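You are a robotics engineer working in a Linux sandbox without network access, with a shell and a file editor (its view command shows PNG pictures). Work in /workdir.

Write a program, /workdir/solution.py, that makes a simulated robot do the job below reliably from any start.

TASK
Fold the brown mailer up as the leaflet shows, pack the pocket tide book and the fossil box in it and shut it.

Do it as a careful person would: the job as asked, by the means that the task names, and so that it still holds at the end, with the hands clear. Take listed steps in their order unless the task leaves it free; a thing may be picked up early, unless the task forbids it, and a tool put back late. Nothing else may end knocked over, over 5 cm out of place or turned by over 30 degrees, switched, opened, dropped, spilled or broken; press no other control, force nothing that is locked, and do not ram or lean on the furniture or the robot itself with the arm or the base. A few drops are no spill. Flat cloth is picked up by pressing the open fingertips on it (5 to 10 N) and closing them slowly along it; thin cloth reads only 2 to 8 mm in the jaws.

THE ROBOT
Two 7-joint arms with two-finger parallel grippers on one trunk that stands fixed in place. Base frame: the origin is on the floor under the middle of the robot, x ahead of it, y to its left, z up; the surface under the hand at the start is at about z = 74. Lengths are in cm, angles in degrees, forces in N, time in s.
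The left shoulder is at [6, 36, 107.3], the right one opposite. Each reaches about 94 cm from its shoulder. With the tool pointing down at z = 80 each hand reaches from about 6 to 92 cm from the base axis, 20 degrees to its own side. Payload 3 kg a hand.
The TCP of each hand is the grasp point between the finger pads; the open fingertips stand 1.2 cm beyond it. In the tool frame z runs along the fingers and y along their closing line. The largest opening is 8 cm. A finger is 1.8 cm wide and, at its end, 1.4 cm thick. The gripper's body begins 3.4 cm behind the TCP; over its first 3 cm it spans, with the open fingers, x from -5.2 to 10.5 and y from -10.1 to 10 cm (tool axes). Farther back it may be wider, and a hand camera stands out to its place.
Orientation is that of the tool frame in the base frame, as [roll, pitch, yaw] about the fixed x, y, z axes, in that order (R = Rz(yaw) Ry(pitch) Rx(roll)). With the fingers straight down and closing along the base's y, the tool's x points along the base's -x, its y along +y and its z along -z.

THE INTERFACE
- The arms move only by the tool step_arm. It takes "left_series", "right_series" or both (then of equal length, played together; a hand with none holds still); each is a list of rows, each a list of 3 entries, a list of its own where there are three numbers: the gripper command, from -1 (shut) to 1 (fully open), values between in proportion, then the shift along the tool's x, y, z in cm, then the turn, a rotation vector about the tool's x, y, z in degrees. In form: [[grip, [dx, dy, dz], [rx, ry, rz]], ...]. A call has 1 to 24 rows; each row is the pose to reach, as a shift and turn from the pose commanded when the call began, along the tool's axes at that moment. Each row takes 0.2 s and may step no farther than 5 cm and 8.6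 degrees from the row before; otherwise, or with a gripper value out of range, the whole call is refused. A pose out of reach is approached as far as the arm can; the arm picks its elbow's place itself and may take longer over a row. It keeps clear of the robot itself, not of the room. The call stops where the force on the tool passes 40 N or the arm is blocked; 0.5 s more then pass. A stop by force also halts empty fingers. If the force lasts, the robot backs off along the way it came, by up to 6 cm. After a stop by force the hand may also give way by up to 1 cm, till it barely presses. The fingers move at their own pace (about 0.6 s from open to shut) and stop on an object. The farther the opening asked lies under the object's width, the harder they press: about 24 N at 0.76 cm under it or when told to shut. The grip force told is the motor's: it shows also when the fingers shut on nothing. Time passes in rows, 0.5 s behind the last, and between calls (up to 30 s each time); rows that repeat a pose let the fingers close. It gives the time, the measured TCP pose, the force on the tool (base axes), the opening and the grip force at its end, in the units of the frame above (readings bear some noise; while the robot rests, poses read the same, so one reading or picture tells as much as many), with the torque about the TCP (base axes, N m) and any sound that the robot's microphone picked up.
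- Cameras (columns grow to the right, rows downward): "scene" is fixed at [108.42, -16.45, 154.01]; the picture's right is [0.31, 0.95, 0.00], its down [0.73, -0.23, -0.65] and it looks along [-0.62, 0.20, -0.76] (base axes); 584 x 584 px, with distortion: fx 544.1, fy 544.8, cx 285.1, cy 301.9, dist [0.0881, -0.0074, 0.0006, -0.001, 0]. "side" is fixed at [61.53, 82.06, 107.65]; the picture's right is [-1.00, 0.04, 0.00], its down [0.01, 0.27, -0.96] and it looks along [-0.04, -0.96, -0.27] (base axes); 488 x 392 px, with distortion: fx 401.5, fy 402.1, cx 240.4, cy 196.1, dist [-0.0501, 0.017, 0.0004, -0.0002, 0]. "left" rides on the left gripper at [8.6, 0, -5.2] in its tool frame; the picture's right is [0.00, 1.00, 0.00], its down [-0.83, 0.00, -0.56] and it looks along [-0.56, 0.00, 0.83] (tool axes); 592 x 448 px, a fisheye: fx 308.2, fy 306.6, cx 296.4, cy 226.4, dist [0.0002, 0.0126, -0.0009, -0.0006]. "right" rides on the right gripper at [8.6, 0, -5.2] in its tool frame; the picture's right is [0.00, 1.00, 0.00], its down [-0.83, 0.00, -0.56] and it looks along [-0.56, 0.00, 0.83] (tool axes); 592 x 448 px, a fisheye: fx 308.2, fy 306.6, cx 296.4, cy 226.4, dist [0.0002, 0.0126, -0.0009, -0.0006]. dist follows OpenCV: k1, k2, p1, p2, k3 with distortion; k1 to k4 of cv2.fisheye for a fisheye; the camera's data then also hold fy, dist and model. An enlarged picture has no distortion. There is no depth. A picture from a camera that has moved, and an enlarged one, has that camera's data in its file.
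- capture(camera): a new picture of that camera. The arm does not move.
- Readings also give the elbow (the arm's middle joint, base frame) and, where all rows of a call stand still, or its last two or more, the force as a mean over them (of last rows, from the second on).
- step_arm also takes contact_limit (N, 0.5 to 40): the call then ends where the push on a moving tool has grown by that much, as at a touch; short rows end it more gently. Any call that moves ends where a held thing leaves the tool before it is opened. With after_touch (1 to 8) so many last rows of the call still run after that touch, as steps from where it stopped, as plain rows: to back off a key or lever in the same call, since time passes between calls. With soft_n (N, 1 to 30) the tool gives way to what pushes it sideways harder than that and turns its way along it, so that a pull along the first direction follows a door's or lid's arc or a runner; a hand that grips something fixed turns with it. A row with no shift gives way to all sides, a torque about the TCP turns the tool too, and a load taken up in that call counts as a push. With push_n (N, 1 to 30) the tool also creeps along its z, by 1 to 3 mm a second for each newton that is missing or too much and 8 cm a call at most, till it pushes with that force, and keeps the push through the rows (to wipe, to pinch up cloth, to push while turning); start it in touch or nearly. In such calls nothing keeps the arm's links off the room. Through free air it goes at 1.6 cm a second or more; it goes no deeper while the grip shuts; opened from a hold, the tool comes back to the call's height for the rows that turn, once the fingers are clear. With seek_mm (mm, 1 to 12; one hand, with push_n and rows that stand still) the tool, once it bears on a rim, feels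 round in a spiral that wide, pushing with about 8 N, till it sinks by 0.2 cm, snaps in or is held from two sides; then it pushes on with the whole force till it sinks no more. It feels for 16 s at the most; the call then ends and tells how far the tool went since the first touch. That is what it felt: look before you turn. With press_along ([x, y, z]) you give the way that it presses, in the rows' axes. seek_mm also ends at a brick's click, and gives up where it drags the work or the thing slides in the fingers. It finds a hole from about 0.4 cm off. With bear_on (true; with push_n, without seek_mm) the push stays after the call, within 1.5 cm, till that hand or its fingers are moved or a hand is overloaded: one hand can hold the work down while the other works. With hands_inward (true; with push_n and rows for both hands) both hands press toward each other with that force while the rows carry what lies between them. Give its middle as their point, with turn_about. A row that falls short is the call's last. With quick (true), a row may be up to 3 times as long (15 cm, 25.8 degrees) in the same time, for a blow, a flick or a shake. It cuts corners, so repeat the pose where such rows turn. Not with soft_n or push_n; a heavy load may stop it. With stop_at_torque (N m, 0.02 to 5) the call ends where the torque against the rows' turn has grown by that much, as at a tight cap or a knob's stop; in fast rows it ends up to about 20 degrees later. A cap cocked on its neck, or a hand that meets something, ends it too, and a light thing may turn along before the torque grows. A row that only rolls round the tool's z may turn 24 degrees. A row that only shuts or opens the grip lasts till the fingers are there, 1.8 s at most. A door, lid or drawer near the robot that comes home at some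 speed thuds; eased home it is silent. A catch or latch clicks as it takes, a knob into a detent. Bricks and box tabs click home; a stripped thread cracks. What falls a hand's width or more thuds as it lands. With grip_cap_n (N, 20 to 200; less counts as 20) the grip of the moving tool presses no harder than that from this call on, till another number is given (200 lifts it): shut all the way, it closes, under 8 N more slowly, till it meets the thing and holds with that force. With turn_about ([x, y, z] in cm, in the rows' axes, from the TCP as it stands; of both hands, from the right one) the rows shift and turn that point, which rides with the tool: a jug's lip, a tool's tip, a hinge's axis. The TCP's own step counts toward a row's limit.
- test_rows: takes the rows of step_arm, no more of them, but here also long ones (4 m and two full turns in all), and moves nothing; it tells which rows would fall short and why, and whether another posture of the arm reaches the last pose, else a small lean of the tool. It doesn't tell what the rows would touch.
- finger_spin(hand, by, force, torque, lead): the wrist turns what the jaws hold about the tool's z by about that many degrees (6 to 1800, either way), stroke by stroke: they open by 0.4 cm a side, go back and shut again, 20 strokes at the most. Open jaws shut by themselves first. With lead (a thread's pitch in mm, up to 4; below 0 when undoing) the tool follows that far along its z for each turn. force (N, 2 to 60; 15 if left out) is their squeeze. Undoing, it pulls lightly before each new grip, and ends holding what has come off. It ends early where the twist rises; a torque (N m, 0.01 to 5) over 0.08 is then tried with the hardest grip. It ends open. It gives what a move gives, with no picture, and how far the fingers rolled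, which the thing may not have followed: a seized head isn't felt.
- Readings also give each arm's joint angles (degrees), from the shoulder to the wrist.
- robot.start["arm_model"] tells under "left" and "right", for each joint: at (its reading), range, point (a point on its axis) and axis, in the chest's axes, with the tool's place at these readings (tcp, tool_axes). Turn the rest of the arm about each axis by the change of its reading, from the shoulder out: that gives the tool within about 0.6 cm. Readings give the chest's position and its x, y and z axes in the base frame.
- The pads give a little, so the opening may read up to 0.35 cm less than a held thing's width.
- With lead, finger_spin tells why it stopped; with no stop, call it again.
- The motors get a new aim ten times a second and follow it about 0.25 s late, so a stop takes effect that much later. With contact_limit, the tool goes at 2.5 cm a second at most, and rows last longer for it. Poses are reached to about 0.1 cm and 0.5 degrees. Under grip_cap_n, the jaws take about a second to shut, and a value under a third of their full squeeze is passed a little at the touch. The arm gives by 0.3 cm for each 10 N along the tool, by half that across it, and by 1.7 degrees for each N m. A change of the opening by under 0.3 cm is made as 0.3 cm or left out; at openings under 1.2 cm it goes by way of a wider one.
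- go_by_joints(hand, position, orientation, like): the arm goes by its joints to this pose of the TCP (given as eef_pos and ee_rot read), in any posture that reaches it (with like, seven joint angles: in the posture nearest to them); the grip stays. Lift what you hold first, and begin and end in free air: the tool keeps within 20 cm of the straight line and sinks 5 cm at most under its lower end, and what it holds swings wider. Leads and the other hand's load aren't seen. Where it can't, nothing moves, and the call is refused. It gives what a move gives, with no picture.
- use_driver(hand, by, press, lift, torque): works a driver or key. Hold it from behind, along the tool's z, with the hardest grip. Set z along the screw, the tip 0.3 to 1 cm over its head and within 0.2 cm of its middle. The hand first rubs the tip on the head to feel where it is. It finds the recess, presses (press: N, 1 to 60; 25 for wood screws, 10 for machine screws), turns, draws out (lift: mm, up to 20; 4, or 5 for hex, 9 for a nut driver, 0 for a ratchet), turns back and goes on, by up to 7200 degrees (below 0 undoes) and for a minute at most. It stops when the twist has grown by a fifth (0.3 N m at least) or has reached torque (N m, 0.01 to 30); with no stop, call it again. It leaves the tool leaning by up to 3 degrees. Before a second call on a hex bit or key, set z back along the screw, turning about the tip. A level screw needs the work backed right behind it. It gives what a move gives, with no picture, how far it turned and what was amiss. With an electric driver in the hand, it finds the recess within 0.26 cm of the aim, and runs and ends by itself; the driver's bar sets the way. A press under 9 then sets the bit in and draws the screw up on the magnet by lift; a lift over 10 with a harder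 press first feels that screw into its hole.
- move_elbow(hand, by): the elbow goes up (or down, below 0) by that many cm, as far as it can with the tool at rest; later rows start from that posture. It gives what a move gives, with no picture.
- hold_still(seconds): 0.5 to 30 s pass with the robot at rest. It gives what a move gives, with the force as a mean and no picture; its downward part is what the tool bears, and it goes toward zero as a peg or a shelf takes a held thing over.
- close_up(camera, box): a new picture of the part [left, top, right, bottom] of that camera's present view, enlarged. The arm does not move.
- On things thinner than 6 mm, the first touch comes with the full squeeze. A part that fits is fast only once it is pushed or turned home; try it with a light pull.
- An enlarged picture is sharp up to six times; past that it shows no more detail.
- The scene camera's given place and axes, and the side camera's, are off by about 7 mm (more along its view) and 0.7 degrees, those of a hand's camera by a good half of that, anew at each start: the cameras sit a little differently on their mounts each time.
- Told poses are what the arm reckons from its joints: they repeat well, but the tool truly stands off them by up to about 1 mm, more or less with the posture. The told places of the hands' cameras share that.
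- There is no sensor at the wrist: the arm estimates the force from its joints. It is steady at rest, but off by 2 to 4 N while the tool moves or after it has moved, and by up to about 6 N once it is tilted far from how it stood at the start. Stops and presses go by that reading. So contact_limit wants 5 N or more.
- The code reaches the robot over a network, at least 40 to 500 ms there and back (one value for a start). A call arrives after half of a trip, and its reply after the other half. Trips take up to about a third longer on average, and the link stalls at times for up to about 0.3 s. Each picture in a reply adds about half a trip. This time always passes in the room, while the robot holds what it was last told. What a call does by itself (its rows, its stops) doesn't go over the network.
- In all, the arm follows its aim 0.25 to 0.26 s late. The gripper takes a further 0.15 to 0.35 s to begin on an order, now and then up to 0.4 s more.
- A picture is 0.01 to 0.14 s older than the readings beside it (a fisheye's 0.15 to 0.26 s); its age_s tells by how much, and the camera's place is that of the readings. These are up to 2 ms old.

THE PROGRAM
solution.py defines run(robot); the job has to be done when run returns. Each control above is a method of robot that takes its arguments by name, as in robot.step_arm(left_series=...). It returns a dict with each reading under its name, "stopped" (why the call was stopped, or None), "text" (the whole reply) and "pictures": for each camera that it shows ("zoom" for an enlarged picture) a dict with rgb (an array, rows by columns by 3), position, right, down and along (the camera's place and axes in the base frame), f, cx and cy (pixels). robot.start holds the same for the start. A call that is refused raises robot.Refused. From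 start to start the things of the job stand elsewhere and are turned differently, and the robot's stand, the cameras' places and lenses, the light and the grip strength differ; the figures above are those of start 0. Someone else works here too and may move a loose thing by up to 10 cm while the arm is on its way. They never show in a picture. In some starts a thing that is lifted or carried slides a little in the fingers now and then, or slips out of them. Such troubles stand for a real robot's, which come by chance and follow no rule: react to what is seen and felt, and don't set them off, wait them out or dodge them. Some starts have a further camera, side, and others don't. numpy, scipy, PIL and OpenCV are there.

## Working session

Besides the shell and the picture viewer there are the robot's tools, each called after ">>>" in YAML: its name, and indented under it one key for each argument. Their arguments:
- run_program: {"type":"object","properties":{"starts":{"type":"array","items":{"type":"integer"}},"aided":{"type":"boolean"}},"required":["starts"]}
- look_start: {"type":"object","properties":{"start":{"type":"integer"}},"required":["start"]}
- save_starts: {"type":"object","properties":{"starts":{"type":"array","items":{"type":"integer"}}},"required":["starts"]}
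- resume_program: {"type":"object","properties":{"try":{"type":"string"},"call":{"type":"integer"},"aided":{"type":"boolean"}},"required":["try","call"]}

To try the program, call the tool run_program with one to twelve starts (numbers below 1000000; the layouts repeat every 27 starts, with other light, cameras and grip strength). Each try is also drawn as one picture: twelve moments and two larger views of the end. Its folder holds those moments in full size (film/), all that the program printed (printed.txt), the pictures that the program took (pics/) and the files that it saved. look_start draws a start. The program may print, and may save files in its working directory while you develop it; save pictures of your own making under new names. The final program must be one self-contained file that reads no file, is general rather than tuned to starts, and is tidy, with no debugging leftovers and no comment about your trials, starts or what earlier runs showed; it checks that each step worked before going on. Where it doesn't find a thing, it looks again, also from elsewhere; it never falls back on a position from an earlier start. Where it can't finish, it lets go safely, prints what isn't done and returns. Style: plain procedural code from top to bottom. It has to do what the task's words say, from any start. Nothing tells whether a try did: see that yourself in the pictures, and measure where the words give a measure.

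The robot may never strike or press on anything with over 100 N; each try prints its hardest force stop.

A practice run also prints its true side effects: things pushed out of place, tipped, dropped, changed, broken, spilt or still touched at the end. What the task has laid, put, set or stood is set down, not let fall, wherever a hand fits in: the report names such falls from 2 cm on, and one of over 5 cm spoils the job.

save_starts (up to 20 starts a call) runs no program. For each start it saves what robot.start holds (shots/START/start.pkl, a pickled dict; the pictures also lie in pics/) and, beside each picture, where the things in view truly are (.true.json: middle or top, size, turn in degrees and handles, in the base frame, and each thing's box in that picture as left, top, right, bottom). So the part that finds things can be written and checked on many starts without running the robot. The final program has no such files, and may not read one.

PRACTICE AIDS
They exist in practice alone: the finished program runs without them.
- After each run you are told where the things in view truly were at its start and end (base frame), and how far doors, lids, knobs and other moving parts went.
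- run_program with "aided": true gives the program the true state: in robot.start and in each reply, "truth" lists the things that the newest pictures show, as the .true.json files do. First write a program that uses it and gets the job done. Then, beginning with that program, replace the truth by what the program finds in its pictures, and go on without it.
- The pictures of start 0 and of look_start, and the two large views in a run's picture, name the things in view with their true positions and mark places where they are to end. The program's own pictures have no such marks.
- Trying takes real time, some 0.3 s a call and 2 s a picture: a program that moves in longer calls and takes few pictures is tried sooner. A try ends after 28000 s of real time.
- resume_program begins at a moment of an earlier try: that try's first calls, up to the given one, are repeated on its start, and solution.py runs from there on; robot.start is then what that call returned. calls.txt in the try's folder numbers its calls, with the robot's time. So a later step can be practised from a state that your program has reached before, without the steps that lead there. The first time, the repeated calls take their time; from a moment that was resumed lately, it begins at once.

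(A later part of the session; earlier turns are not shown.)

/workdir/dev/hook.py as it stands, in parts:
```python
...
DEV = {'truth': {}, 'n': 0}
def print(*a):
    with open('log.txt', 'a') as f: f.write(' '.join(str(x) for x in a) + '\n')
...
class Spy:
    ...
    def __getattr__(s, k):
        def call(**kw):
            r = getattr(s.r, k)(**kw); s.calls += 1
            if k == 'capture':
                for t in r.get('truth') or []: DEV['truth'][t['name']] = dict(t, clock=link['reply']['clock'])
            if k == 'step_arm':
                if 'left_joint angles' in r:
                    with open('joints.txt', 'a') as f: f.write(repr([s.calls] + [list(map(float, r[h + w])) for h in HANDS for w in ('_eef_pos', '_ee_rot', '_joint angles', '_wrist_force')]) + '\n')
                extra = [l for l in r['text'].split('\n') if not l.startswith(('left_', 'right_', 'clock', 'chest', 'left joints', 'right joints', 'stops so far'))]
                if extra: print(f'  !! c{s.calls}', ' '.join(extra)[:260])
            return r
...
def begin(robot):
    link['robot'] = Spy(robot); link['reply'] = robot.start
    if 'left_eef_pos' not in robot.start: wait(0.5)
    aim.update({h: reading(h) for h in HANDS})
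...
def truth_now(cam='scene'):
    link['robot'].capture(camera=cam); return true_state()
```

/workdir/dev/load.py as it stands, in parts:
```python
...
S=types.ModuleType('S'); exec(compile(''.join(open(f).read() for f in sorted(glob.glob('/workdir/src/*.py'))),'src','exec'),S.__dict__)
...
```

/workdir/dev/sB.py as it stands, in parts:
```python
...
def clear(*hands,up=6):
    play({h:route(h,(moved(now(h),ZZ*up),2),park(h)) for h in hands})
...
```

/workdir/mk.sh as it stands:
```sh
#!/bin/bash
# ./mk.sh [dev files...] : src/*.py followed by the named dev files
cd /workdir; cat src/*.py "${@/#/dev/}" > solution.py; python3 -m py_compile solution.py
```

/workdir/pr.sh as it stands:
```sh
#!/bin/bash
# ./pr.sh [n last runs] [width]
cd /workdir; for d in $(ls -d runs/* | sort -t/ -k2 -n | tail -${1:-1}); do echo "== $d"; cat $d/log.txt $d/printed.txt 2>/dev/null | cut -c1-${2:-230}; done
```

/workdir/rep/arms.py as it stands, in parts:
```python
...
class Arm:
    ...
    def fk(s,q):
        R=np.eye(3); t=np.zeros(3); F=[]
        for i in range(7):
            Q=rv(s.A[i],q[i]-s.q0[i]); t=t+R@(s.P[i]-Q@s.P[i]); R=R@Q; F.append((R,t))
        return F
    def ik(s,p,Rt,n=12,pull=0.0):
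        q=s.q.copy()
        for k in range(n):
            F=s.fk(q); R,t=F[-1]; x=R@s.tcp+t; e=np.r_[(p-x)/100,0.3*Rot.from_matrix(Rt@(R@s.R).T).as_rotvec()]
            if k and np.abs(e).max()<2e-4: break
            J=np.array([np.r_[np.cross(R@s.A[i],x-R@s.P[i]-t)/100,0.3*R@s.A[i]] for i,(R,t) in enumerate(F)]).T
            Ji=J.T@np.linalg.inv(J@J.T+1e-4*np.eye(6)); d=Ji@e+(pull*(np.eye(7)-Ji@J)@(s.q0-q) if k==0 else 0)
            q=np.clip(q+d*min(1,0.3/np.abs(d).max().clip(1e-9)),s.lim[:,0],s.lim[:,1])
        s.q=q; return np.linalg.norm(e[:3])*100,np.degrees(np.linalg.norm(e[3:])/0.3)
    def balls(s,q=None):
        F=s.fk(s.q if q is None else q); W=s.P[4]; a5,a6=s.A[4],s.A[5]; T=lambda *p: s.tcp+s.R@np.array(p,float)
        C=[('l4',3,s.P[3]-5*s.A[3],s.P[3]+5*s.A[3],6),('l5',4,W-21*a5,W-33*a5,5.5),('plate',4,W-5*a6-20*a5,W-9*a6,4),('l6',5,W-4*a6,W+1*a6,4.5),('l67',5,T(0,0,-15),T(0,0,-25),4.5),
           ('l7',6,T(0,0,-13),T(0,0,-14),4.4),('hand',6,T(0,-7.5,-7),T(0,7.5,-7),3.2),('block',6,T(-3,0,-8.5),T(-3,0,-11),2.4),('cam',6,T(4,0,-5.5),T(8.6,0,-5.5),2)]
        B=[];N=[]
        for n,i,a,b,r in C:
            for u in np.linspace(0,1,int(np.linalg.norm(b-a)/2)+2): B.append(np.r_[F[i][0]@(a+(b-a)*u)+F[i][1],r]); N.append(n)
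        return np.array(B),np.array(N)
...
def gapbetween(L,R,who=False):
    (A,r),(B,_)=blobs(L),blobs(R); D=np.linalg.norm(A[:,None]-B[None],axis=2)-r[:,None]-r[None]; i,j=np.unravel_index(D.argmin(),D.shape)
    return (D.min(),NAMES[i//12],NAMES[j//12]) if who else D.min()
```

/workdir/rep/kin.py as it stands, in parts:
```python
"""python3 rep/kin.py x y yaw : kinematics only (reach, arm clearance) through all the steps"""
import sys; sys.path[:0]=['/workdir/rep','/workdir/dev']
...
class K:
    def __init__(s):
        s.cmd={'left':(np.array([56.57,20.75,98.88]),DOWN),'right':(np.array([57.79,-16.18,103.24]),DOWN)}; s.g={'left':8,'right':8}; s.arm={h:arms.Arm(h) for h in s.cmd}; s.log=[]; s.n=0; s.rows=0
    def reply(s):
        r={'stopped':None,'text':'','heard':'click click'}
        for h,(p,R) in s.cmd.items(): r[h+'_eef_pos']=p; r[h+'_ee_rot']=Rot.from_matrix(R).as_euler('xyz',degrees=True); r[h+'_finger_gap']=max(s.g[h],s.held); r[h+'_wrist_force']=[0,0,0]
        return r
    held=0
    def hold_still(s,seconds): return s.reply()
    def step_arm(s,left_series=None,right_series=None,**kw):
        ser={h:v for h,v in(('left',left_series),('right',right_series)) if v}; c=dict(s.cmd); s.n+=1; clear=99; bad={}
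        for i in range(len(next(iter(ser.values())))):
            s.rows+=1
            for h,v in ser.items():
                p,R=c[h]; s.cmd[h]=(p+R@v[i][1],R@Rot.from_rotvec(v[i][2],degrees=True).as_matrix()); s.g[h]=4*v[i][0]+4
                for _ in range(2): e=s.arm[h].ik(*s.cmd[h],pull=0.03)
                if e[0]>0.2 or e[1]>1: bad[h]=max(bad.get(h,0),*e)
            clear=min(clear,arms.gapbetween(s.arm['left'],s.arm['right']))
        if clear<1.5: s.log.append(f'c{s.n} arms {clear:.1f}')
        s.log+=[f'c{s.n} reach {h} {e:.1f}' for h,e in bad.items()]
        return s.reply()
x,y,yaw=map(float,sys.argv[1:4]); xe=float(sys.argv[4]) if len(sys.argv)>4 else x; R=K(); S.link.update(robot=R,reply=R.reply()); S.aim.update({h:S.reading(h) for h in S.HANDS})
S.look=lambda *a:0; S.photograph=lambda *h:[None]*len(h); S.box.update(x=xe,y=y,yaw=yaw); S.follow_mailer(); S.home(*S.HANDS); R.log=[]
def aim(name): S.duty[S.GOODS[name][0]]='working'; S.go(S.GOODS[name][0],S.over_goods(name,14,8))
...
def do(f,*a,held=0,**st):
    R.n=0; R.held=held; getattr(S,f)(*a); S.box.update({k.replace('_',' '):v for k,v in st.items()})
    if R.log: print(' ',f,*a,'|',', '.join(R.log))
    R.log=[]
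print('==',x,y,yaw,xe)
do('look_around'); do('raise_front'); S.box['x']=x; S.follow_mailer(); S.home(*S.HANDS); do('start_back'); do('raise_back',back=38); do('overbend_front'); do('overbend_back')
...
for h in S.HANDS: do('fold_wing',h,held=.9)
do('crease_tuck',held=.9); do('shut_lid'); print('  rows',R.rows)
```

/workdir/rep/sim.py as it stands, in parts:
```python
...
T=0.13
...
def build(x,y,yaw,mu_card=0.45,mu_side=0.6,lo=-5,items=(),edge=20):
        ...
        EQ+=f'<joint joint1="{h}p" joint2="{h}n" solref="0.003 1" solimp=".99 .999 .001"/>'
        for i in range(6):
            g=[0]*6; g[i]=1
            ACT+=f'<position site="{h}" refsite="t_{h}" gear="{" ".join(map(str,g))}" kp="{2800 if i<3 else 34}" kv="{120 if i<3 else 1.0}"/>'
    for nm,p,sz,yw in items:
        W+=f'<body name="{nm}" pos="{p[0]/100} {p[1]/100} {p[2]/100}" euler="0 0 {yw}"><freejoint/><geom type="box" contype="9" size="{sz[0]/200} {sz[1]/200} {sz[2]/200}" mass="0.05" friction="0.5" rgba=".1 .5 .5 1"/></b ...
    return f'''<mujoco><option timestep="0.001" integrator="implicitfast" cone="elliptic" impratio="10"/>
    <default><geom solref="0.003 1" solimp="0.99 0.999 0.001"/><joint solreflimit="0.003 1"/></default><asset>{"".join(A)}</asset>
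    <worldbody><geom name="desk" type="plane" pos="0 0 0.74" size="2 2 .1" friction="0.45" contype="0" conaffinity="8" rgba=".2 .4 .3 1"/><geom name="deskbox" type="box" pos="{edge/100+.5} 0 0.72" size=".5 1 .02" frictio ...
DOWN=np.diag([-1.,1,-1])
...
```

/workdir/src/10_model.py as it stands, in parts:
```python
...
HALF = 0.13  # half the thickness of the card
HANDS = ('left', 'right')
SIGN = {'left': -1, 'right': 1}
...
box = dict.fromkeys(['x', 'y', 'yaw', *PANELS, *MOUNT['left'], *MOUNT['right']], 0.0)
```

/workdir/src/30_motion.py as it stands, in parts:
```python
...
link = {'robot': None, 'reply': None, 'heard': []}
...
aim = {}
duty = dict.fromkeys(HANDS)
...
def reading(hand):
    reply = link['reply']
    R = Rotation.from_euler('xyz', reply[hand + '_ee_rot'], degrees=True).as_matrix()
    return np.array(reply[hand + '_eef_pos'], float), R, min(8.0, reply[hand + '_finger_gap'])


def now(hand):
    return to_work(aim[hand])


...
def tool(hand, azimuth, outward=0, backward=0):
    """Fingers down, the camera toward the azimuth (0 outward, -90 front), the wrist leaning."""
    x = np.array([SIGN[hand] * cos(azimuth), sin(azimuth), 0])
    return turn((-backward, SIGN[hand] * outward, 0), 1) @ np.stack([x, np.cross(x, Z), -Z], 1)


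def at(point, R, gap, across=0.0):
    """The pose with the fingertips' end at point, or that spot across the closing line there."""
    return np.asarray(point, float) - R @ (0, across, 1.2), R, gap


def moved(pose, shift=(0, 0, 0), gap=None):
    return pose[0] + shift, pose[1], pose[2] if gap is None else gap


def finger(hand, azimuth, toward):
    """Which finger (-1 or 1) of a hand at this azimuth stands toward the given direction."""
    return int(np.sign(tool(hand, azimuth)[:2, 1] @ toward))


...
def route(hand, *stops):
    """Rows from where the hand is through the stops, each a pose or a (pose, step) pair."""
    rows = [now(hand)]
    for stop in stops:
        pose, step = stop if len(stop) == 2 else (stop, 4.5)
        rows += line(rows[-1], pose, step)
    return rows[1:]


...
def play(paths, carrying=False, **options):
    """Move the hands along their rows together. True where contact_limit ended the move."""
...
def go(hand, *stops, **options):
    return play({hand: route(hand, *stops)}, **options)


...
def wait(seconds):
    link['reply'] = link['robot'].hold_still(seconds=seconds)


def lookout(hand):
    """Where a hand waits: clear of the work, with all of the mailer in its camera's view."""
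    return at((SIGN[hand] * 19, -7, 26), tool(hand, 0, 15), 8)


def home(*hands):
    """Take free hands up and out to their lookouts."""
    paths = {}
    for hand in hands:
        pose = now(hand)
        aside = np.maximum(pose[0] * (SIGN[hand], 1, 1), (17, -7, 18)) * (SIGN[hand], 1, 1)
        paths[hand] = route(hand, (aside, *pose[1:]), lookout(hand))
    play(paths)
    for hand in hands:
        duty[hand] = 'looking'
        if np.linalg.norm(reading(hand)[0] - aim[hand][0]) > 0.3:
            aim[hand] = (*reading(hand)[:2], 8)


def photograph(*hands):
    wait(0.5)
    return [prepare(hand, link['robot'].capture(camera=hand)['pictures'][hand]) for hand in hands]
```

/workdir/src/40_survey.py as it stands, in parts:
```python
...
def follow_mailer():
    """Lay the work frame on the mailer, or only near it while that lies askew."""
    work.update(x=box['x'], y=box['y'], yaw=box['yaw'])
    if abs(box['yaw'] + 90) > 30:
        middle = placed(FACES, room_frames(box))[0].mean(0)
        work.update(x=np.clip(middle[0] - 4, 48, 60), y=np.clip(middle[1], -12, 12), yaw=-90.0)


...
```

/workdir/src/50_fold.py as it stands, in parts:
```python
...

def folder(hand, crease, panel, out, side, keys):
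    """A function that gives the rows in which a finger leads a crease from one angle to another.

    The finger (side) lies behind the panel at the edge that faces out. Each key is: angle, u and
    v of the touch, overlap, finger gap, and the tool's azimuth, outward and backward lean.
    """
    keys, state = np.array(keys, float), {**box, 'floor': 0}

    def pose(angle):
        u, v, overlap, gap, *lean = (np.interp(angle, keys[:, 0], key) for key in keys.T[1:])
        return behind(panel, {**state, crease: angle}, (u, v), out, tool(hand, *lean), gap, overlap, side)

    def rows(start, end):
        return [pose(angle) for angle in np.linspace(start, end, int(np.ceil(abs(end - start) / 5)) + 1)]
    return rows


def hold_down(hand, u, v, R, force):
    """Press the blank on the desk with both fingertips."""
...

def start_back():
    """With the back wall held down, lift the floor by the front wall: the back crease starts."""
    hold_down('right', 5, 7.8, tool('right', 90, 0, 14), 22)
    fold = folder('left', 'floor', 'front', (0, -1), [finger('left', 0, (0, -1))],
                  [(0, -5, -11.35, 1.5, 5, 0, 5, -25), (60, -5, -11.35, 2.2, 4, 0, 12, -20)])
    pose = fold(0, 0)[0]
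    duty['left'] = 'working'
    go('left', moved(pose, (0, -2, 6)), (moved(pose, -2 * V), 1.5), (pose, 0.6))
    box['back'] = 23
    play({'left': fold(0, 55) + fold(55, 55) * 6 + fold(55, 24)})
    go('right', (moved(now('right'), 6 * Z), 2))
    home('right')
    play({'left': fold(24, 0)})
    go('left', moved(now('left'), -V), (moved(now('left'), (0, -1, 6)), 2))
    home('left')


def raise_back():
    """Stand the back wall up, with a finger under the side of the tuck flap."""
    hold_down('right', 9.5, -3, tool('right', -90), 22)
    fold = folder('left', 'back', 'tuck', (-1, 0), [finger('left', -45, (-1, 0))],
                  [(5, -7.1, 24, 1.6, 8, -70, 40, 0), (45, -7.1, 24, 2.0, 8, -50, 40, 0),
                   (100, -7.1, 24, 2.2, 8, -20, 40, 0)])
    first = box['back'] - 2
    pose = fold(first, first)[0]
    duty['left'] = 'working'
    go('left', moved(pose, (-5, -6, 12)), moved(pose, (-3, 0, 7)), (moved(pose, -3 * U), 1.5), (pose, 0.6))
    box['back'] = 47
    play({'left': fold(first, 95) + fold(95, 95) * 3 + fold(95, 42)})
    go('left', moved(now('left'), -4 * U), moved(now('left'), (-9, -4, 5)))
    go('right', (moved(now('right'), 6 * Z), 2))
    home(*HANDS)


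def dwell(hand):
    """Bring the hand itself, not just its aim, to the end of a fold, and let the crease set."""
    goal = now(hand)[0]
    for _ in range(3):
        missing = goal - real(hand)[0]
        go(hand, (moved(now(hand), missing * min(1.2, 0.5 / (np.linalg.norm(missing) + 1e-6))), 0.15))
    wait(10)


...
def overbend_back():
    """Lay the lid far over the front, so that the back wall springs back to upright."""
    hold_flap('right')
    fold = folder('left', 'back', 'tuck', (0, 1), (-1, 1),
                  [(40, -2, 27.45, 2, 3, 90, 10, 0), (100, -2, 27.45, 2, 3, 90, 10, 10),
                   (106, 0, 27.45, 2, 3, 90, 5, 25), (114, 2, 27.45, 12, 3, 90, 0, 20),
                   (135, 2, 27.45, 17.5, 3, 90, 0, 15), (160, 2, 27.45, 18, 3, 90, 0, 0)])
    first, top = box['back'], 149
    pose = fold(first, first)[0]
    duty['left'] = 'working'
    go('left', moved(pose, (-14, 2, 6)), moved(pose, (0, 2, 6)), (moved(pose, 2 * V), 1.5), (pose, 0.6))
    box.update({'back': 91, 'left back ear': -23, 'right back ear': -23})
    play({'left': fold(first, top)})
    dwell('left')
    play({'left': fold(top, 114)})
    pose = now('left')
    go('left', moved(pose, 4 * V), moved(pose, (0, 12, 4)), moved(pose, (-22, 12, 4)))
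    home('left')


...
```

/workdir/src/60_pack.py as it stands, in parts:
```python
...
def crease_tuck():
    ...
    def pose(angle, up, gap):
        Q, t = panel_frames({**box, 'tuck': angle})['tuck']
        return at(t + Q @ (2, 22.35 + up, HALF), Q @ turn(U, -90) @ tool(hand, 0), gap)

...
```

```bash
cd /workdir; python3 - <<'E'
p='rep/arms.py'; s=open(p).read()
s=s.replace("""            Ji=J.T@np.linalg.inv(J@J.T+1e-4*np.eye(6)); d=Ji@e+(pull*(np.eye(7)-Ji@J)@(s.q0-q) if k==0 else 0)
""","""            for _ in range(3):
                d=J.T@np.linalg.solve(J@J.T+1e-4*np.eye(6),e); at=((q<=s.lim[:,0]+1e-6)&(d<0))|((q>=s.lim[:,1]-1e-6)&(d>0))
                if not at.any(): break
                J[:,at]=0
""")
s=s.replace("    def balls(s","""    def nearest(s,p,Rt,like):
        from scipy.optimize import least_squares
        def f(q):
            R,t=s.fk(q)[-1]; return np.r_[p-R@s.tcp-t,30*Rot.from_matrix(Rt@(R@s.R).T).as_rotvec(),0.3*(q-np.radians(like))]
        s.q=least_squares(f,np.radians(like),bounds=s.lim.T).x; return s.ik(p,Rt)
    def elbow(s): F=s.fk(s.q); return F[2][0]@s.P[3]+F[2][1]
    def balls(s""")
open(p,'w').write(s)
p='rep/kin.py'; s=open(p).read()
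s=s.replace("        return r\n    held=0","""        for h in s.cmd: r[h+'_joint angles']=np.degrees(s.arm[h].q); r[h+'_elbow']=s.arm[h].elbow()
        return r
    def go_by_joints(s,hand,position,orientation,like):
        s.cmd[hand]=(np.array(position),Rot.from_euler('xyz',orientation,degrees=True).as_matrix()); s.arm[hand].nearest(*s.cmd[hand],like); s.resets+=1; return s.reply()
    resets=0; held=0""")
s=s.replace("clear=99; bad={}","clear=(99,); bad={}; lim={}").replace("for _ in range(2): e=s.arm[h].ik(*s.cmd[h],pull=0.03)","e=s.arm[h].ik(*s.cmd[h]); a=s.arm[h]; m=np.degrees(np.minimum(a.q-a.lim[:,0],a.lim[:,1]-a.q))\n                if m.min()<3: lim[h]=m.argmin()+1")
s=s.replace("clear=min(clear,arms.gapbetween(s.arm['left'],s.arm['right']))","clear=min(clear,arms.gapbetween(s.arm['left'],s.arm['right'],True))")
s=s.replace("if clear<1.5: s.log.append(f'c{s.n} arms {clear:.1f}')","if clear[0]<s.worst[0]: s.worst=(*clear,s.n)\n        s.log+=[f'c{s.n} {h[0]}J{j}' for h,j in lim.items()]")
s=s.replace("R.n=0; R.held=held;","R.n=0; R.worst=(99,); R.held=held;").replace("    if R.log: print(' ',f,*a,'|',', '.join(R.log))","    if R.worst[0]<4.5: R.log.append('arms %.1f %s~%s c%d'%R.worst)\n    if R.log: print(' ',f,*a,'|',', '.join(R.log[-5:]))")
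s=s.replace("s.log=[]; s.n=0;","s.log=[]; s.worst=(99,); s.n=0;").replace("print('  rows',R.rows)","print('  rows',R.rows,'resets',R.resets)")
s=s.replace("S.look=lambda","import os\nif 'LIKE' in os.environ: S.POSTURE=eval(os.environ['LIKE'])\nS.look=lambda").replace("print('==',x,y,yaw,xe)","print('==',x,y,yaw,xe,R.arm['left'].elbow().round(),np.degrees(R.arm['left'].q).round())")
open(p,'w').write(s)
p='src/30_motion.py'; s=open(p).read()
s=s.replace("""        duty[hand] = 'looking'
        if np.linalg.norm(reading(hand)[0] - aim[hand][0]) > 0.3:
            aim[hand] = (*reading(hand)[:2], 8)
""","""        duty[hand] = 'looking'
        if np.abs(np.subtract(link['reply'][hand + '_joint angles'], POSTURE))[[0, 2]].min() > 15:
            link['reply'] = link['robot'].go_by_joints(
                hand=hand, position=link['reply'][hand + '_eef_pos'],
                orientation=link['reply'][hand + '_ee_rot'], like=POSTURE)
            aim[hand] = (*reading(hand)[:2], 8)
""").replace("def lookout(hand):","POSTURE = [-60, 30, 75, 150, -30, 45, -60]  # joint angles at a lookout, with the elbow turned out\n\n\ndef lookout(hand):")
open(p,'w').write(s)
p='src/50_fold.py'; s=open(p).read()
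s=s.replace("hold_down('right', 5, 7.8, tool('right', 90, 0, 14), 22)","hold_down('right', 6, 12.4, tool('right', 0, 26), 22)").replace("fold(0, 55) + fold(55, 55) * 6 + fold(55, 24)","fold(0, 52) + fold(52, 52) * 6 + fold(52, 24)")
open(p,'w').write(s)
E
(LIKE="[-60,30,75,150,-30,45,-60]" python3 rep/kin.py 50 0 -90 40 > tmp/k1.txt 2>&1;LIKE="[-60,50,75,150,-50,45,-30]" python3 rep/kin.py 50 0 -90 40 >> tmp/k1.txt 2>&1) & (LIKE="[15,-15,0,150,10,45,-80]" python3 rep/kin.py 50 0 -90 40 > tmp/k2.txt 2>&1; LIKE="[-30,20,50,150,-20,45,-60]" python3 rep/kin.py 50 0 -90 40 >> tmp/k2.txt 2>&1); wait; cat tmp/k1.txt tmp/k2.txt | cut -c1-200
```

```text
== 50.0 0.0 -90.0 40.0 [  5.  63. 126.] [-106.   64.  126.  166.  -41.   59.  -31.]
  raise_front | c4 lJ3, c5 lJ3
  start_back | c4 lJ3, c5 lJ3
  overbend_front | c4 lJ3, c5 lJ3, c6 lJ3, c7 lJ3, c8 lJ3
  overbend_back | arms 2.4 palm~block c7
  fold_ear left front | c2 lJ3, c3 lJ3, c4 lJ3, c5 lJ3, c6 lJ3
  fold_ear right front | c2 rJ3, c3 rJ3, c4 rJ3, c5 rJ3, c6 rJ3
  raise_side left | arms 3.9 palm~block c9
  roll_side left | arms 3.2 palm~palm c4
  raise_side right | arms 3.9 block~palm c9
  roll_side right | arms 3.2 palm~palm c4
  fold_wing left | c5 lJ2, c6 lJ2, c7 lJ2, c8 lJ2, c9 lJ2
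  fold_wing right | c9 rJ2, c10 rJ2, c11 rJ2, c12 rJ2, c13 rJ2
  crease_tuck | arms 1.7 J~palm c3
  rows 2122 resets 36
== 50.0 0.0 -90.0 40.0 [  9.  66. 120.] [-98.  73. 120. 165. -51.  68. -23.]
  overbend_back | arms 2.4 palm~block c7
  fold_ear left front | c2 lJ3, c3 lJ3, c4 lJ3, c5 lJ3, c6 lJ3
  fold_ear right front | c2 rJ3, c3 rJ3, c4 rJ3, c5 rJ3, c6 rJ3
  raise_side left | arms 3.9 palm~block c9
  roll_side left | arms 3.1 palm~palm c4
  raise_side right | arms 3.9 block~palm c9
  roll_side right | arms 3.2 palm~palm c4
  fold_wing left | c5 lJ2, c6 lJ2, c7 lJ2, c8 lJ2, c9 lJ2
  fold_wing right | c9 rJ2, c10 rJ2, c11 rJ2, c12 rJ2, c13 rJ2
  crease_tuck | arms 1.7 J~palm c3
  rows 2122 resets 36
== 50.0 0.0 -90.0 40.0 [ -7.  45. 136.] [ 31. -43.  -5. 168.  13.  48. -71.]
  raise_front | arms 3.3 fore~fore c5
  overbend_front | arms 2.0 J~fore c8
  overbend_back | arms 0.3 palm~fore c3
  fold_ear left front | c2 lJ7
  fold_ear right front | c2 rJ7
  raise_side left | arms 2.8 J~fore c9
  roll_side left | arms 3.1 palm~palm c4
  raise_side right | arms 3.5 l6~J c9
  roll_side right | arms 3.1 palm~palm c4
  crease_tuck | arms 1.7 J~palm c3
  rows 2123 resets 12
== 50.0 0.0 -90.0 40.0 [-11.  36. 135.] [ 10. -44.  17. 167.  32.  54. -86.]
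  raise_front | arms 2.7 J~fore c5
  start_back | c4 lJ3, c5 lJ3
  overbend_front | arms 2.6 J~fore c8
  overbend_back | arms 2.4 palm~block c7
  fold_ear right back | arms 4.2 l6~fore c8
  raise_side left | arms 2.9 J~fore c9
  roll_side left | arms 3.1 palm~palm c4
  raise_side right | arms 3.6 l6~J c9
  roll_side right | arms 3.1 palm~palm c4
  crease_tuck | arms 1.7 J~palm c3
  rows 2122 resets 36
```

```bash
cd /workdir; python3 - <<'E'
p='src/30_motion.py'; s=open(p).read()
a=s.index("POSTURE = ["); b=s.index("def photograph")
s=s[:a]+'''def lookout(hand):
    """Where a hand waits: clear of the work, with all of the mailer in its camera's view."""
    return at((SIGN[hand] * 19, -7, 26), tool(hand, 0, 15), 8)


def turn_elbow_out(hand):
    """With the elbows out, the forearms come from the sides and leave each other room."""
    reply, (position, R, _) = link['reply'], aim[hand]
    if 50 < -SIGN[hand] * reply[hand + '_elbow'][1] < 66 and reply[hand + '_joint angles'][1] > 0:
        return
    with suppress(link['robot'].Refused):
        link['reply'] = link['robot'].go_by_joints(
            hand=hand, position=position.tolist(), like=[-55, 38, 70, 150, -40, 45, -45],
            orientation=Rotation.from_matrix(R).as_euler('xyz', degrees=True).tolist())


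def home(*hands):
    """Take free hands up and out to their lookouts."""
    paths = {}
    for hand in hands:
        pose = now(hand)
        aside = np.maximum(pose[0] * (SIGN[hand], 1, 1), (17, -7, 18)) * (SIGN[hand], 1, 1)
        paths[hand] = route(hand, (aside, *pose[1:]), lookout(hand))
    play(paths)
    for hand in hands:
        duty[hand] = 'looking'
        turn_elbow_out(hand)
        if np.linalg.norm(reading(hand)[0] - aim[hand][0]) > 0.3:
            aim[hand] = (*reading(hand)[:2], 8)


'''+s[b:]
open(p,'w').write(s)
p='src/60_pack.py'; s=open(p).read()
s=s.replace("Q @ (2, 22.35 + up, HALF)","Q @ (3.2, 22.35 + up, HALF)")
open(p,'w').write(s)
p='rep/kin.py'; s=open(p).read()
s=s.replace("    resets=0; held=0","    resets=0; held=0; Refused=KeyError").replace("        s.log+=[f'c{s.n} {h[0]}J{j}' for h,j in lim.items()]\n","        s.lims|={f'{h[0]}J{j}' for h,j in lim.items()}\n").replace("R.n=0; R.worst=(99,);","R.n=0; R.worst=(99,); R.lims=set();").replace("s.worst=(99,); s.n=0;","s.worst=(99,); s.lims=set(); s.n=0;").replace("    if R.worst[0]<4.5:","    R.log+=list(R.lims)\n    if R.worst[0]<3:")
open(p,'w').write(s)
p='rep/sim.py'; s=open(p).read()
s=s.replace("    def hold_still(s,seconds):","    def go_by_joints(s,hand,position,orientation,like):\n        s.arm[hand].nearest(*s.cmd[hand],like); return s.reply(None)\n    def hold_still(s,seconds):").replace("            r[h+'_finger_gap']=","            r[h+'_joint angles']=np.degrees(s.arm[h].q).tolist(); r[h+'_elbow']=s.arm[h].elbow().tolist(); r[h+'_finger_gap']=")
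open(p,'w').write(s)
p='dev/hook.py'; s=open(p).read()
s=s.replace("            if k == 'step_arm':\n                if 'left_joint","            if k == 'go_by_joints':\n                h = kw['hand']; print(f'  gbj c{s.calls} {h[0]} dt{r[\"clock\"]-link[\"reply\"][\"clock\"]:.1f}', np.round(link['reply'][h + '_elbow']), np.round(r[h + '_elbow']), np.round(r[h + '_joint angles']), np.round(np.subtract(r[h + '_eef_pos'], kw['position']), 2))\n            if k == 'step_arm':\n                if 'left_joint")
open(p,'w').write(s)
E
(for a in "50 0 -90 39.5" "54 8 -96 52"; do python3 rep/kin.py $a; done > tmp/k1.txt 2>&1 & for a in "54 -5 -85 52" "48 5 -85 39.5"; do python3 rep/kin.py $a; done > tmp/k2.txt 2>&1; wait); cat tmp/k1.txt tmp/k2.txt | cut -c1-150; ./mk.sh hook.py main.py
```

```text
== 50.0 0.0 -90.0 39.5 [  7.  65. 122.] [-102.   70.  123.  166.  -47.   64.  -26.]
  start_back | lJ3
  overbend_back | arms 2.4 palm~block c7
  fold_ear left front | lJ3
  fold_ear right front | rJ3
  fold_wing left | lJ2
  fold_wing right | rJ2
  crease_tuck | arms 2.7 J~J c3
  rows 2123 resets 14
== 54.0 8.0 -96.0 52.0 [ 10.  62. 127.] [-99.  56. 109. 145. -43.  63. -54.]
  start_back | c4 reach left 6.7, c5 reach left 6.7, lJ3
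  overbend_front | lJ3
  overbend_back | arms 2.4 palm~block c7
  fold_ear left front | lJ3
  fold_ear right front | rJ3
  fold_wing left | lJ2
  fold_wing right | rJ2
  crease_tuck | arms 2.7 J~J c3
  rows 2124 resets 18
== 54.0 -5.0 -85.0 52.0 [ 16.  56. 131.] [-83.  48. 111. 148. -43.  51. -26.]
  overbend_back | c7 reach left 10.5, c8 reach left 4.3, lJ2, lJ4, arms -2.1 palm~palm c7
  fold_ear left back | lJ2
  fold_ear left front | c1 reach left 5.2, c2 reach left 34.3, c3 reach left 33.1, lJ2
  fold_ear right back | lJ2
  fold_ear right front | rJ3
  release left | lJ2
  raise_side right | lJ2
  fold_wing left | lJ2
  fold_wing right | rJ2
  crease_tuck | arms 2.7 J~J c3
  rows 2115 resets 9
== 48.0 5.0 -85.0 39.5 [  1.  66. 118.] [-113.   79.  125.  171.  -47.   71.  -27.]
  look_around | lJ4
  raise_front | lJ4
  start_back | lJ6, lJ4
  overbend_front | lJ3
  overbend_back | arms 2.4 palm~block c7
  fold_ear left front | c2 reach left 3.1, lJ3
  fold_ear right front | rJ3, rJ7
  right_wall back | c2 reach left 1.3, lJ3
  fold_wing left | lJ2
  fold_wing right | lJ3, rJ2
  crease_tuck | lJ3, arms 2.7 J~J c3
  rows 2120 resets 13
```

```bash
cd /workdir; python3 - <<'E'
p='src/50_fold.py'; s=open(p).read()
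s=s.replace("""    pose = now('left')
    go('left', moved(pose, 4 * V), moved(pose, (0, 12, 4)), moved(pose, (-22, 12, 4)))
""","""    R = tool('left', 90, 5, 5)
    go('left', moved(now('left'), 4 * V), at((-2, 12.5, 12), R, 3), at((-22, 12, 14), R, 3))
""")
s=s.replace("go('left', moved(pose, (-14, 2, 6)), moved(pose, (0, 2, 6)), (moved(pose, 2 * V), 1.5), (pose, 0.6))","go('left', moved(pose, (-14, 0, 6)), moved(pose, (0, 1.3, 4)), (moved(pose, 1.3 * V), 1.5), (pose, 0.6))")
open(p,'w').write(s)
E
./mk.sh hook.py main.py
```

```text
(no output)
```

>>> run_program:
  starts: [0,7]
  aided: true

```text
start 0: the program ran to its end; ended at 242 s after 115 calls; force stops 0; side effects: none; picture: runs/063_start0/film.png
truly, at the start (base frame, cm): brown mailer middle [49.6, 3.9, 74.1], turned -98.0 degrees; pocket tide book middle [64.6, 28.4, 75.6], turned 113.0 degrees; brown mailer inside top [50.0, 3.8, 74.3], turned -98.0 degrees; fossil box middle [55.1, -28.9, 75.6], turned -147.0 degrees; brown mailer left inner wall middle [52.2, 22.0, 74.1], turned to 0.0 degrees (shut 90.0, open 0.0); brown mailer left wall top middle [51.7, 18.8, 74.1], turned to 0.0 degrees (shut 90.0, open 0.0); brown mailer left outer wall middle [51.3, 15.5, 74.1], turned to -0.0 degrees (shut 90.0, open 0.0); brown mailer left back ear middle [59.5, 13.5, 74.1], turned to 0.0 degrees (shut 90.0, open 0.0); loan board middle [64.6, 28.4, 74.4], turned 29.0 degrees; brown mailer left front ear middle [42.8, 15.9, 74.1], turned to -0.0 degrees (shut 90.0, open 0.0); brown mailer left lid wing middle [67.9, 11.1, 74.1], turned to 0.0 degrees (shut 90.0, open 0.0); brown mailer right back ear middle [56.4, -8.2, 74.1], turned to 0.0 degrees (shut 90.0, open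 0.0); brown mailer back wall middle [58.1, 2.6, 74.1], turned to -0.0 degrees (shut 90.0, open 0.0); brown mailer right lid wing middle [65.1, -8.4, 74.1], turned to 0.0 degrees (shut 90.0, open 0.0); brown mailer right inner wall middle [46.9, -14.3, 74.1], turned to 0.0 degrees (shut 90.0, open 0.0); brown mailer right wall top middle [47.4, -11.1, 74.1], turned to 0.0 degrees (shut 90.0, open 0.0)
truly, at the end (base frame, cm): brown mailer middle [48.2, 1.2, 74.1], turned -96.0 degrees; pocket tide book middle [64.6, 28.4, 75.6], turned 113.0 degrees; brown mailer inside top [48.6, 1.1, 74.3], turned -96.0 degrees; fossil box middle [55.1, -28.9, 75.6], turned -147.0 degrees; brown mailer right front ear middle [39.1, -8.9, 75.8], turned to -0.1 degrees (shut 90.0, open 0.0); brown mailer left front ear middle [41.5, 13.0, 75.8], turned to -0.1 degrees (shut 90.0, open 0.0); brown mailer right inner wall middle [46.2, -17.0, 74.2], turned to -0.0 degrees (shut 90.0, open 0.0); brown mailer right wall top middle [46.6, -13.8, 74.2], turned to -0.1 degrees (shut 90.0, open 0.0); brown mailer left inner wall middle [50.2, 19.4, 74.2], turned to 0.0 degrees (shut 90.0, open 0.0); brown mailer left wall top middle [49.8, 16.2, 74.2], turned to -0.1 degrees (shut 90.0, open 0.0); brown mailer right outer wall middle [46.9, -10.6, 74.2], turned to 0.1 degrees (shut 90.0, open 0.0); brown mailer left outer wall middle [49.5, 12.9, 74.2], turned to 0.1 degrees (shut 90.0, open 0.0); brown mailer front wall middle [40.2, 2.0, 75.8], turned to 35.5 degrees (shut 90.0, open 0.0); brown mailer right back ear middle [55.4, -10.7, 74.2], turned to 0.1 degrees (shut 90.0, open 0.0); brown mailer left back ear middle [57.8, 11.2, 74.2], turned to 0.0 degrees (shut 90.0, open 0.0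); loan board middle [55.1, -28.9, 74.4], turned 116.0 degrees
truly, parts that move: brown mailer left inner wall turns from 90 (shut) to 0 (open) degrees: 0 at the start, 0 to 0 on the way, 0 at the end; brown mailer left wall top turns from 90 (shut) to 0 (open) degrees: 0 at the start, -0.1 to 0 on the way, -0.1 at the end; brown mailer left outer wall turns from 90 (shut) to 0 (open) degrees: -0 at the start, -0 to 0.3 on the way, 0.1 at the end; brown mailer left back ear turns from 90 (shut) to 0 (open) degrees: 0 at the start, 0 to 0 on the way, 0 at the end; brown mailer left front ear turns from 90 (shut) to 0 (open) degrees: -0 at the start, -0.1 to -0 on the way, -0.1 at the end; brown mailer left lid wing turns from 90 (shut) to 0 (open) degrees: 0 at the start, 0 to 0 on the way, 0 at the end; brown mailer right back ear turns from 90 (shut) to 0 (open) degrees: 0 at the start, 0 to 0.1 on the way, 0.1 at the end; brown mailer back wall turns from 90 (shut) to 0 (open) degrees: -0 at the start, -0.4 to 0.1 on the way, -0 at the end

start 7: the program ran to its end; ended at 223 s after 112 calls; force stops 0; side effects: none; picture: runs/063_start7/film.png
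truly, at the start (base frame, cm): brown mailer middle [58.2, 11.3, 74.1], turned -84.0 degrees; pocket tide book middle [69.9, 43.0, 75.6], turned -30.0 degrees; brown mailer inside top [58.6, 11.3, 74.3], turned -84.0 degrees; fossil box middle [61.7, -22.6, 75.6], turned -144.0 degrees; loan board middle [61.7, -22.6, 74.4], turned 119.0 degrees; brown mailer right inner wall middle [60.1, -6.9, 74.1], turned to 0.0 degrees (shut 90.0, open 0.0); brown mailer left inner wall middle [56.3, 29.5, 74.1], turned to 0.0 degrees (shut 90.0, open 0.0); brown mailer right wall top middle [59.8, -3.7, 74.1], turned to 0.0 degrees (shut 90.0, open 0.0); brown mailer left wall top middle [56.6, 26.3, 74.1], turned to 0.0 degrees (shut 90.0, open 0.0); brown mailer right outer wall middle [59.5, -0.4, 74.1], turned to -0.0 degrees (shut 90.0, open 0.0); brown mailer left front ear middle [48.6, 21.3, 74.1], turned to -0.0 degrees (shut 90.0, open 0.0); brown mailer left outer wall middle [57.0, 23.0, 74.1], turned to -0.0 degrees (shut 90.0, open 0.0); brown mailer right back ear middle [67.8, 1.3, 74.1], turned to 0.0 degrees (shut 90.0, open 0.0); brown mailer right front ear middle [50.9, -0.5, 74.1], turned to -0.0 degrees (shut 90.0, open 0.0); loan board middle [69.9, 43.0, 74.4], turned -114.0 degrees; brown mailer left back ear middle [65.5, 23.1, 74.1], turned to 0.0 degrees (shut 90.0, open 0.0)
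truly, at the end (base frame, cm): brown mailer middle [51.7, 3.5, 74.2], turned -94.0 degrees; pocket tide book middle [69.9, 43.0, 75.6], turned -30.0 degrees; brown mailer inside top [52.1, 3.4, 74.3], turned -94.0 degrees; fossil box middle [61.7, -22.6, 75.6], turned -144.0 degrees; brown mailer right front ear middle [43.0, -6.9, 75.8], turned to -0.0 degrees (shut 90.0, open 0.0); brown mailer left front ear middle [44.6, 15.0, 75.8], turned to -0.0 degrees (shut 90.0, open 0.0); brown mailer right inner wall middle [50.3, -14.8, 74.2], turned to 0.2 degrees (shut 90.0, open 0.0); brown mailer right wall top middle [50.6, -11.6, 74.2], turned to 0.1 degrees (shut 90.0, open 0.0); brown mailer left inner wall middle [53.1, 21.7, 74.2], turned to 0.1 degrees (shut 90.0, open 0.0); brown mailer left wall top middle [52.9, 18.5, 74.2], turned to 0.0 degrees (shut 90.0, open 0.0); brown mailer right outer wall middle [50.8, -8.3, 74.2], turned to 0.0 degrees (shut 90.0, open 0.0); brown mailer left outer wall middle [52.6, 15.2, 74.2], turned to 0.2 degrees (shut 90.0, open 0.0); brown mailer front wall middle [43.7, 4.1, 75.8], turned to 35.2 degrees (shut 90.0, open 0.0); brown mailer right back ear middle [59.3, -8.1, 74.2], turned to 0.0 degrees (shut 90.0, open 0.0); brown mailer left back ear middle [61.0, 13.8, 74.2], turned to 0.5 degrees (shut 90.0, open 0.0); loan board middle [61.7, -22.6, 74.4], turned 119.0 degrees
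truly, parts that move: brown mailer right inner wall turns from 90 (shut) to 0 (open) degrees: 0 at the start, 0 to 0.2 on the way, 0.2 at the end; brown mailer left inner wall turns from 90 (shut) to 0 (open) degrees: 0 at the start, 0 to 0.1 on the way, 0.1 at the end; brown mailer right wall top turns from 90 (shut) to 0 (open) degrees: 0 at the start, 0 to 0.2 on the way, 0.1 at the end; brown mailer left wall top turns from 90 (shut) to 0 (open) degrees: 0 at the start, 0 to 0 on the way, 0 at the end; brown mailer right outer wall turns from 90 (shut) to 0 (open) degrees: -0 at the start, -0 to 0.6 on the way, 0 at the end; brown mailer left front ear turns from 90 (shut) to 0 (open) degrees: -0 at the start, -0 to -0 on the way, -0 at the end; brown mailer left outer wall turns from 90 (shut) to 0 (open) degrees: -0 at the start, -0 to 0.4 on the way, 0.2 at the end; brown mailer right back ear turns from 90 (shut) to 0 (open) degrees: 0 at the start, 0 to 0.1 on the way, 0 at the end
```

```bash
cd /workdir; ./pr.sh 2 210
```

```text
== runs/063_start0
  gbj c15 l dt4.8 [  7.  37. 140.] [ 18.  62. 123.] [-81.  63. 105. 141. -54.  65. -32.] [ 0.04 -0.    0.01]
  gbj c16 r dt4.6 [  7. -37. 140.] [ 18. -62. 123.] [-81.  63. 105. 141. -54.  65. -32.] [-0.   -0.03  0.01]
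  [0 t29 cal] (49.6,3.9,-98) e(-0.02,-0.01,-0.3)  q0.98
  mount [ 0.09  0.27  0.3  -0.25  0.09  0.03  0.14 -0.06 -0.18  0.03 -0.05  0.19] goal [ 40.   0. -90.] [ 50.   2. -90.] {'tide book': array([64., 28.]), 'fossil box': array([ 56., -26.])}
> slide the blank over the desk's edge c20 t=34
  gbj c27 l dt1.7 [ 11.  67. 117.] [ 11.  67. 117.] [-94.  79. 117. 162. -56.  73. -22.] [-0.02  0.01  0.05]
  [1 t60 lr] (42.2,0.7,-91) e(-0.11,0.07,-0.0)  q0.99
> slide the blank over the desk's edge c33 t=60
  [2 t80 lr] (40.4,0.1,-90) e(-0.05,0.05,0.1)  q0.99
> raise the front wall c44 t=80
  [3 t84 l] (40.4,0.1,-90) e(-0.06,0.07,0.1)  q0.99
  [4 t109 lr] (40.5,0.1,-90) e(-0.08,0.04,-0.1) f=47(-0) q0.99
> slide the blank back c57 t=109
  gbj c63 l dt1.3 [ 16.  66. 115.] [ 14.  65. 120.] [-90.  71. 110. 151. -56.  69. -29.] [-0.03  0.04 -0.03]
  [5 t134 lr] (47.7,1.6,-93) e(-0.09,0.02,-0.4)  q1.00
> start the back crease c69 t=134
  [6 t139 l] (47.7,1.6,-93) e(-0.07,0.02,-0.4)  q0.99
  [7 t165 lr] (46.6,1.9,-92) e(-0.03,0.06,-0.1) f=36(-2) q1.00
> start the back crease c84 t=165
  [8 t170 l] (46.6,1.9,-92) e(-0.04,0.06,-0.1)  q1.00
  gbj c97 l dt7.7 [  6.  57. 133.] [ 12.  65. 120.] [-93.  72. 112. 154. -55.  70. -31.] [-0.01  0.01  0.  ]
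  [9 t208 lr] (47.4,1.5,-94) e(-0.12,0.10,-0.3) f=36(-0) q0.99
> start the back crease c100 t=208
  [10 t212 l] (47.4,1.5,-94) e(-0.10,0.08,-0.3)  q1.00
  [11 t240 lr] (48.2,1.2,-96) e(-0.12,0.04,-0.2) f=36(-1) q0.99
NOT DONE could not start the back crease
== runs/063_start7
  gbj c15 l dt4.7 [  6.  36. 140.] [ 18.  62. 123.] [-81.  63. 105. 141. -54.  65. -32.] [-0.03  0.09  0.  ]
  gbj c16 r dt4.4 [  7. -37. 140.] [ 18. -62. 123.] [-81.  63. 105. 141. -54.  65. -32.] [ 0.03 -0.04  0.02]
  [0 t30 cal] (58.2,11.3,-84) e(0.01,-0.01,0.0)  q0.91
  mount [-0.18 -0.19  0.16  0.03  0.3   0.35  0.25  0.12  0.55  0.04 -0.03  0.1 ] goal [ 49.5   2.  -92. ] [ 51.5   4.  -92. ] {'tide book': array([70., 42.]), 'fossil box': array([ 60., -21.])}
> slide the blank over the desk's edge c20 t=35
  [1 t59 lr] (51.6,3.3,-91) e(-0.02,-0.02,0.3)  q0.99
> slide the blank over the desk's edge c32 t=59
  [2 t78 lr] (50.0,2.2,-91) e(0.01,-0.01,-0.5)  q0.99
> raise the front wall c43 t=78
  [3 t82 l] (50.0,2.2,-91) e(0.02,-0.00,-0.6)  q0.99
  [4 t107 lr] (50.1,2.2,-92) e(0.07,-0.00,-0.1) f=46(+0) q1.00
> slide the blank back c56 t=107
  [5 t126 lr] (51.3,3.8,-92) e(0.01,0.04,-0.0)  q1.00
> start the back crease c67 t=126
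  [6 t130 l] (51.3,3.8,-92) e(0.05,-0.01,-0.2)  q0.99
  [7 t157 lr] (50.2,4.1,-91) e(0.09,0.01,0.0) f=35(-3) q0.99
> start the back crease c82 t=157
  [8 t162 l] (50.2,4.1,-91) e(0.07,-0.04,0.0)  q1.00
  [9 t189 lr] (51.0,3.8,-93) e(-0.01,0.05,0.4) f=35(+0) q0.99
> start the back crease c97 t=189
  [10 t194 l] (51.0,3.8,-93) e(0.01,-0.00,0.2)  q0.99
  [11 t222 lr] (51.7,3.5,-94) e(0.01,-0.01,-0.3) f=35(-0) q1.00
NOT DONE could not start the back crease
```

```bash
cd /workdir; python3 - <<'E'
p='src/50_fold.py'; s=open(p).read()
s=s.replace("def folder(hand, crease, panel, out, side, keys):","def folder(hand, crease, panel, out, side, keys, **angles):").replace("{**box, 'floor': 0}\n","{**box, 'floor': 0, **angles}\n")
a=s.index("def start_back"); b=s.index("def raise_back")
s=s[:a]+'''def start_back():
    """With the back wall held down, lift the floor by the front wall: the back crease starts."""
    hold_down('right', 6, 12.4, tool('right', 0, 26), 22)
    fold = folder('left', 'floor', 'front', (0, -1), [finger('left', 0, (0, -1))],
                  [(0, -5, -11.35, 3.9, 6, 0, 4, -25), (50, -5, -11.35, 4.1, 6, 0, 8, -8)], front=66)
    pose = fold(0, 0)[0]
    duty['left'] = 'working'
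    go('left', moved(pose, (0, -4.3, 6)), (moved(pose, -4.3 * V), 1.5), (pose, 0.6))
    box['back'] = 22
    play({'left': fold(0, 50)})
    wait(3)
    play({'left': fold(50, 22)})
    go('right', (moved(now('right'), 6 * Z), 2))
    home('right')
    play({'left': fold(22, 0)})
    go('left', (moved(pose, -4.3 * V), 1), (moved(pose, (0, -4.3, 6)), 2))
    home('left')


'''+s[b:]
open(p,'w').write(s)
p='rep/sim.py'; s=open(p).read()
s=s.replace('size="2 2 .1" friction="0.45"','size="2 2 .1" friction="0.7"').replace("My=1.2","My=1.0")
open(p,'w').write(s)
E
cat >> dev/main.py <<'E'
def part(robot, first, stop=None, fn=None):
    begin(robot); T = truth_now(); box.update({k: v for k, v in T.items() if k in box}); follow_mailer(); home(*HANDS)
    DEV.update({'from': first, 'stop': stop})
    try: (fn or fold_up)()
    except Setback as e: print('NOT DONE', e)
    except SystemExit: pass
def t_back(robot): part(robot, 'start the back crease', 'set the front wall upright')
E
./mk.sh hook.py main.py; timeout 500 python3 rep/full.py start=0 "out='a'" x=50 y=0 yaw=-90 "pre=dict(front_wall=47)" "fn='t_back'"; cut -c1-200 tmp/a/log.txt
```

```text
  gbj c3 l dt0.0 [  2.  38. 140.] [ 13.  60. 128.] [-92.  55. 113. 151. -44.  57. -36.] [ 0. -0.  0.]
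  gbj c4 r dt0.0 [  2. -39. 140.] [ 13. -60. 128.] [-92.  55. 112. 151. -44.  57. -36.] [-0.  0.  0.]
> start the back crease c4 t=3
  [0 t6 l] (50.0,-0.0,-90) e(-0.15,0.02,-0.2)  q0.73
  !! c9 HIT near left_body~front wall 0.5
  !! c10 HIT near left_body~front wall 0.5, near right_body~floor 0.2, near right_body~right outer wall 0.1, floor~right_body 8.0
  !! c12 HIT near right_body~floor 0.2, near right_body~right outer wall 0.1, floor~right_body 3.5
  !! c15 HIT near left_body~front wall 0.0, front wall~left_body 0.9
  gbj c18 l dt0.0 [  4.  43. 139.] [ 13.  60. 128.] [-93.  55. 113. 151. -45.  57. -36.] [-0.  0.  0.]
  [1 t29 lr] (50.9,0.1,-92) e(-0.19,0.11,0.0) f=49(+1) b=19(+1) q0.75
> raise the back wall c21 t=29
  [2 t32 l] (50.9,0.1,-92) e(-0.21,0.04,-0.2)  q0.73
  !! c28 HIT near left_body~tuck flap 0.0
  !! c29 HIT near left_body~tuck flap 0.0
  gbj c32 r dt0.0 [ -0. -31. 139.] [ 13. -60. 128.] [-92.  54. 113. 151. -45.  56. -33.] [-0.  0.  0.]
  [3 t55 lr] (50.9,0.1,-92) e(-0.14,0.12,-0.1) b=45(+1) q0.62
STOP before set the front wall upright c35
sim 55s real 8s peak 24N
```

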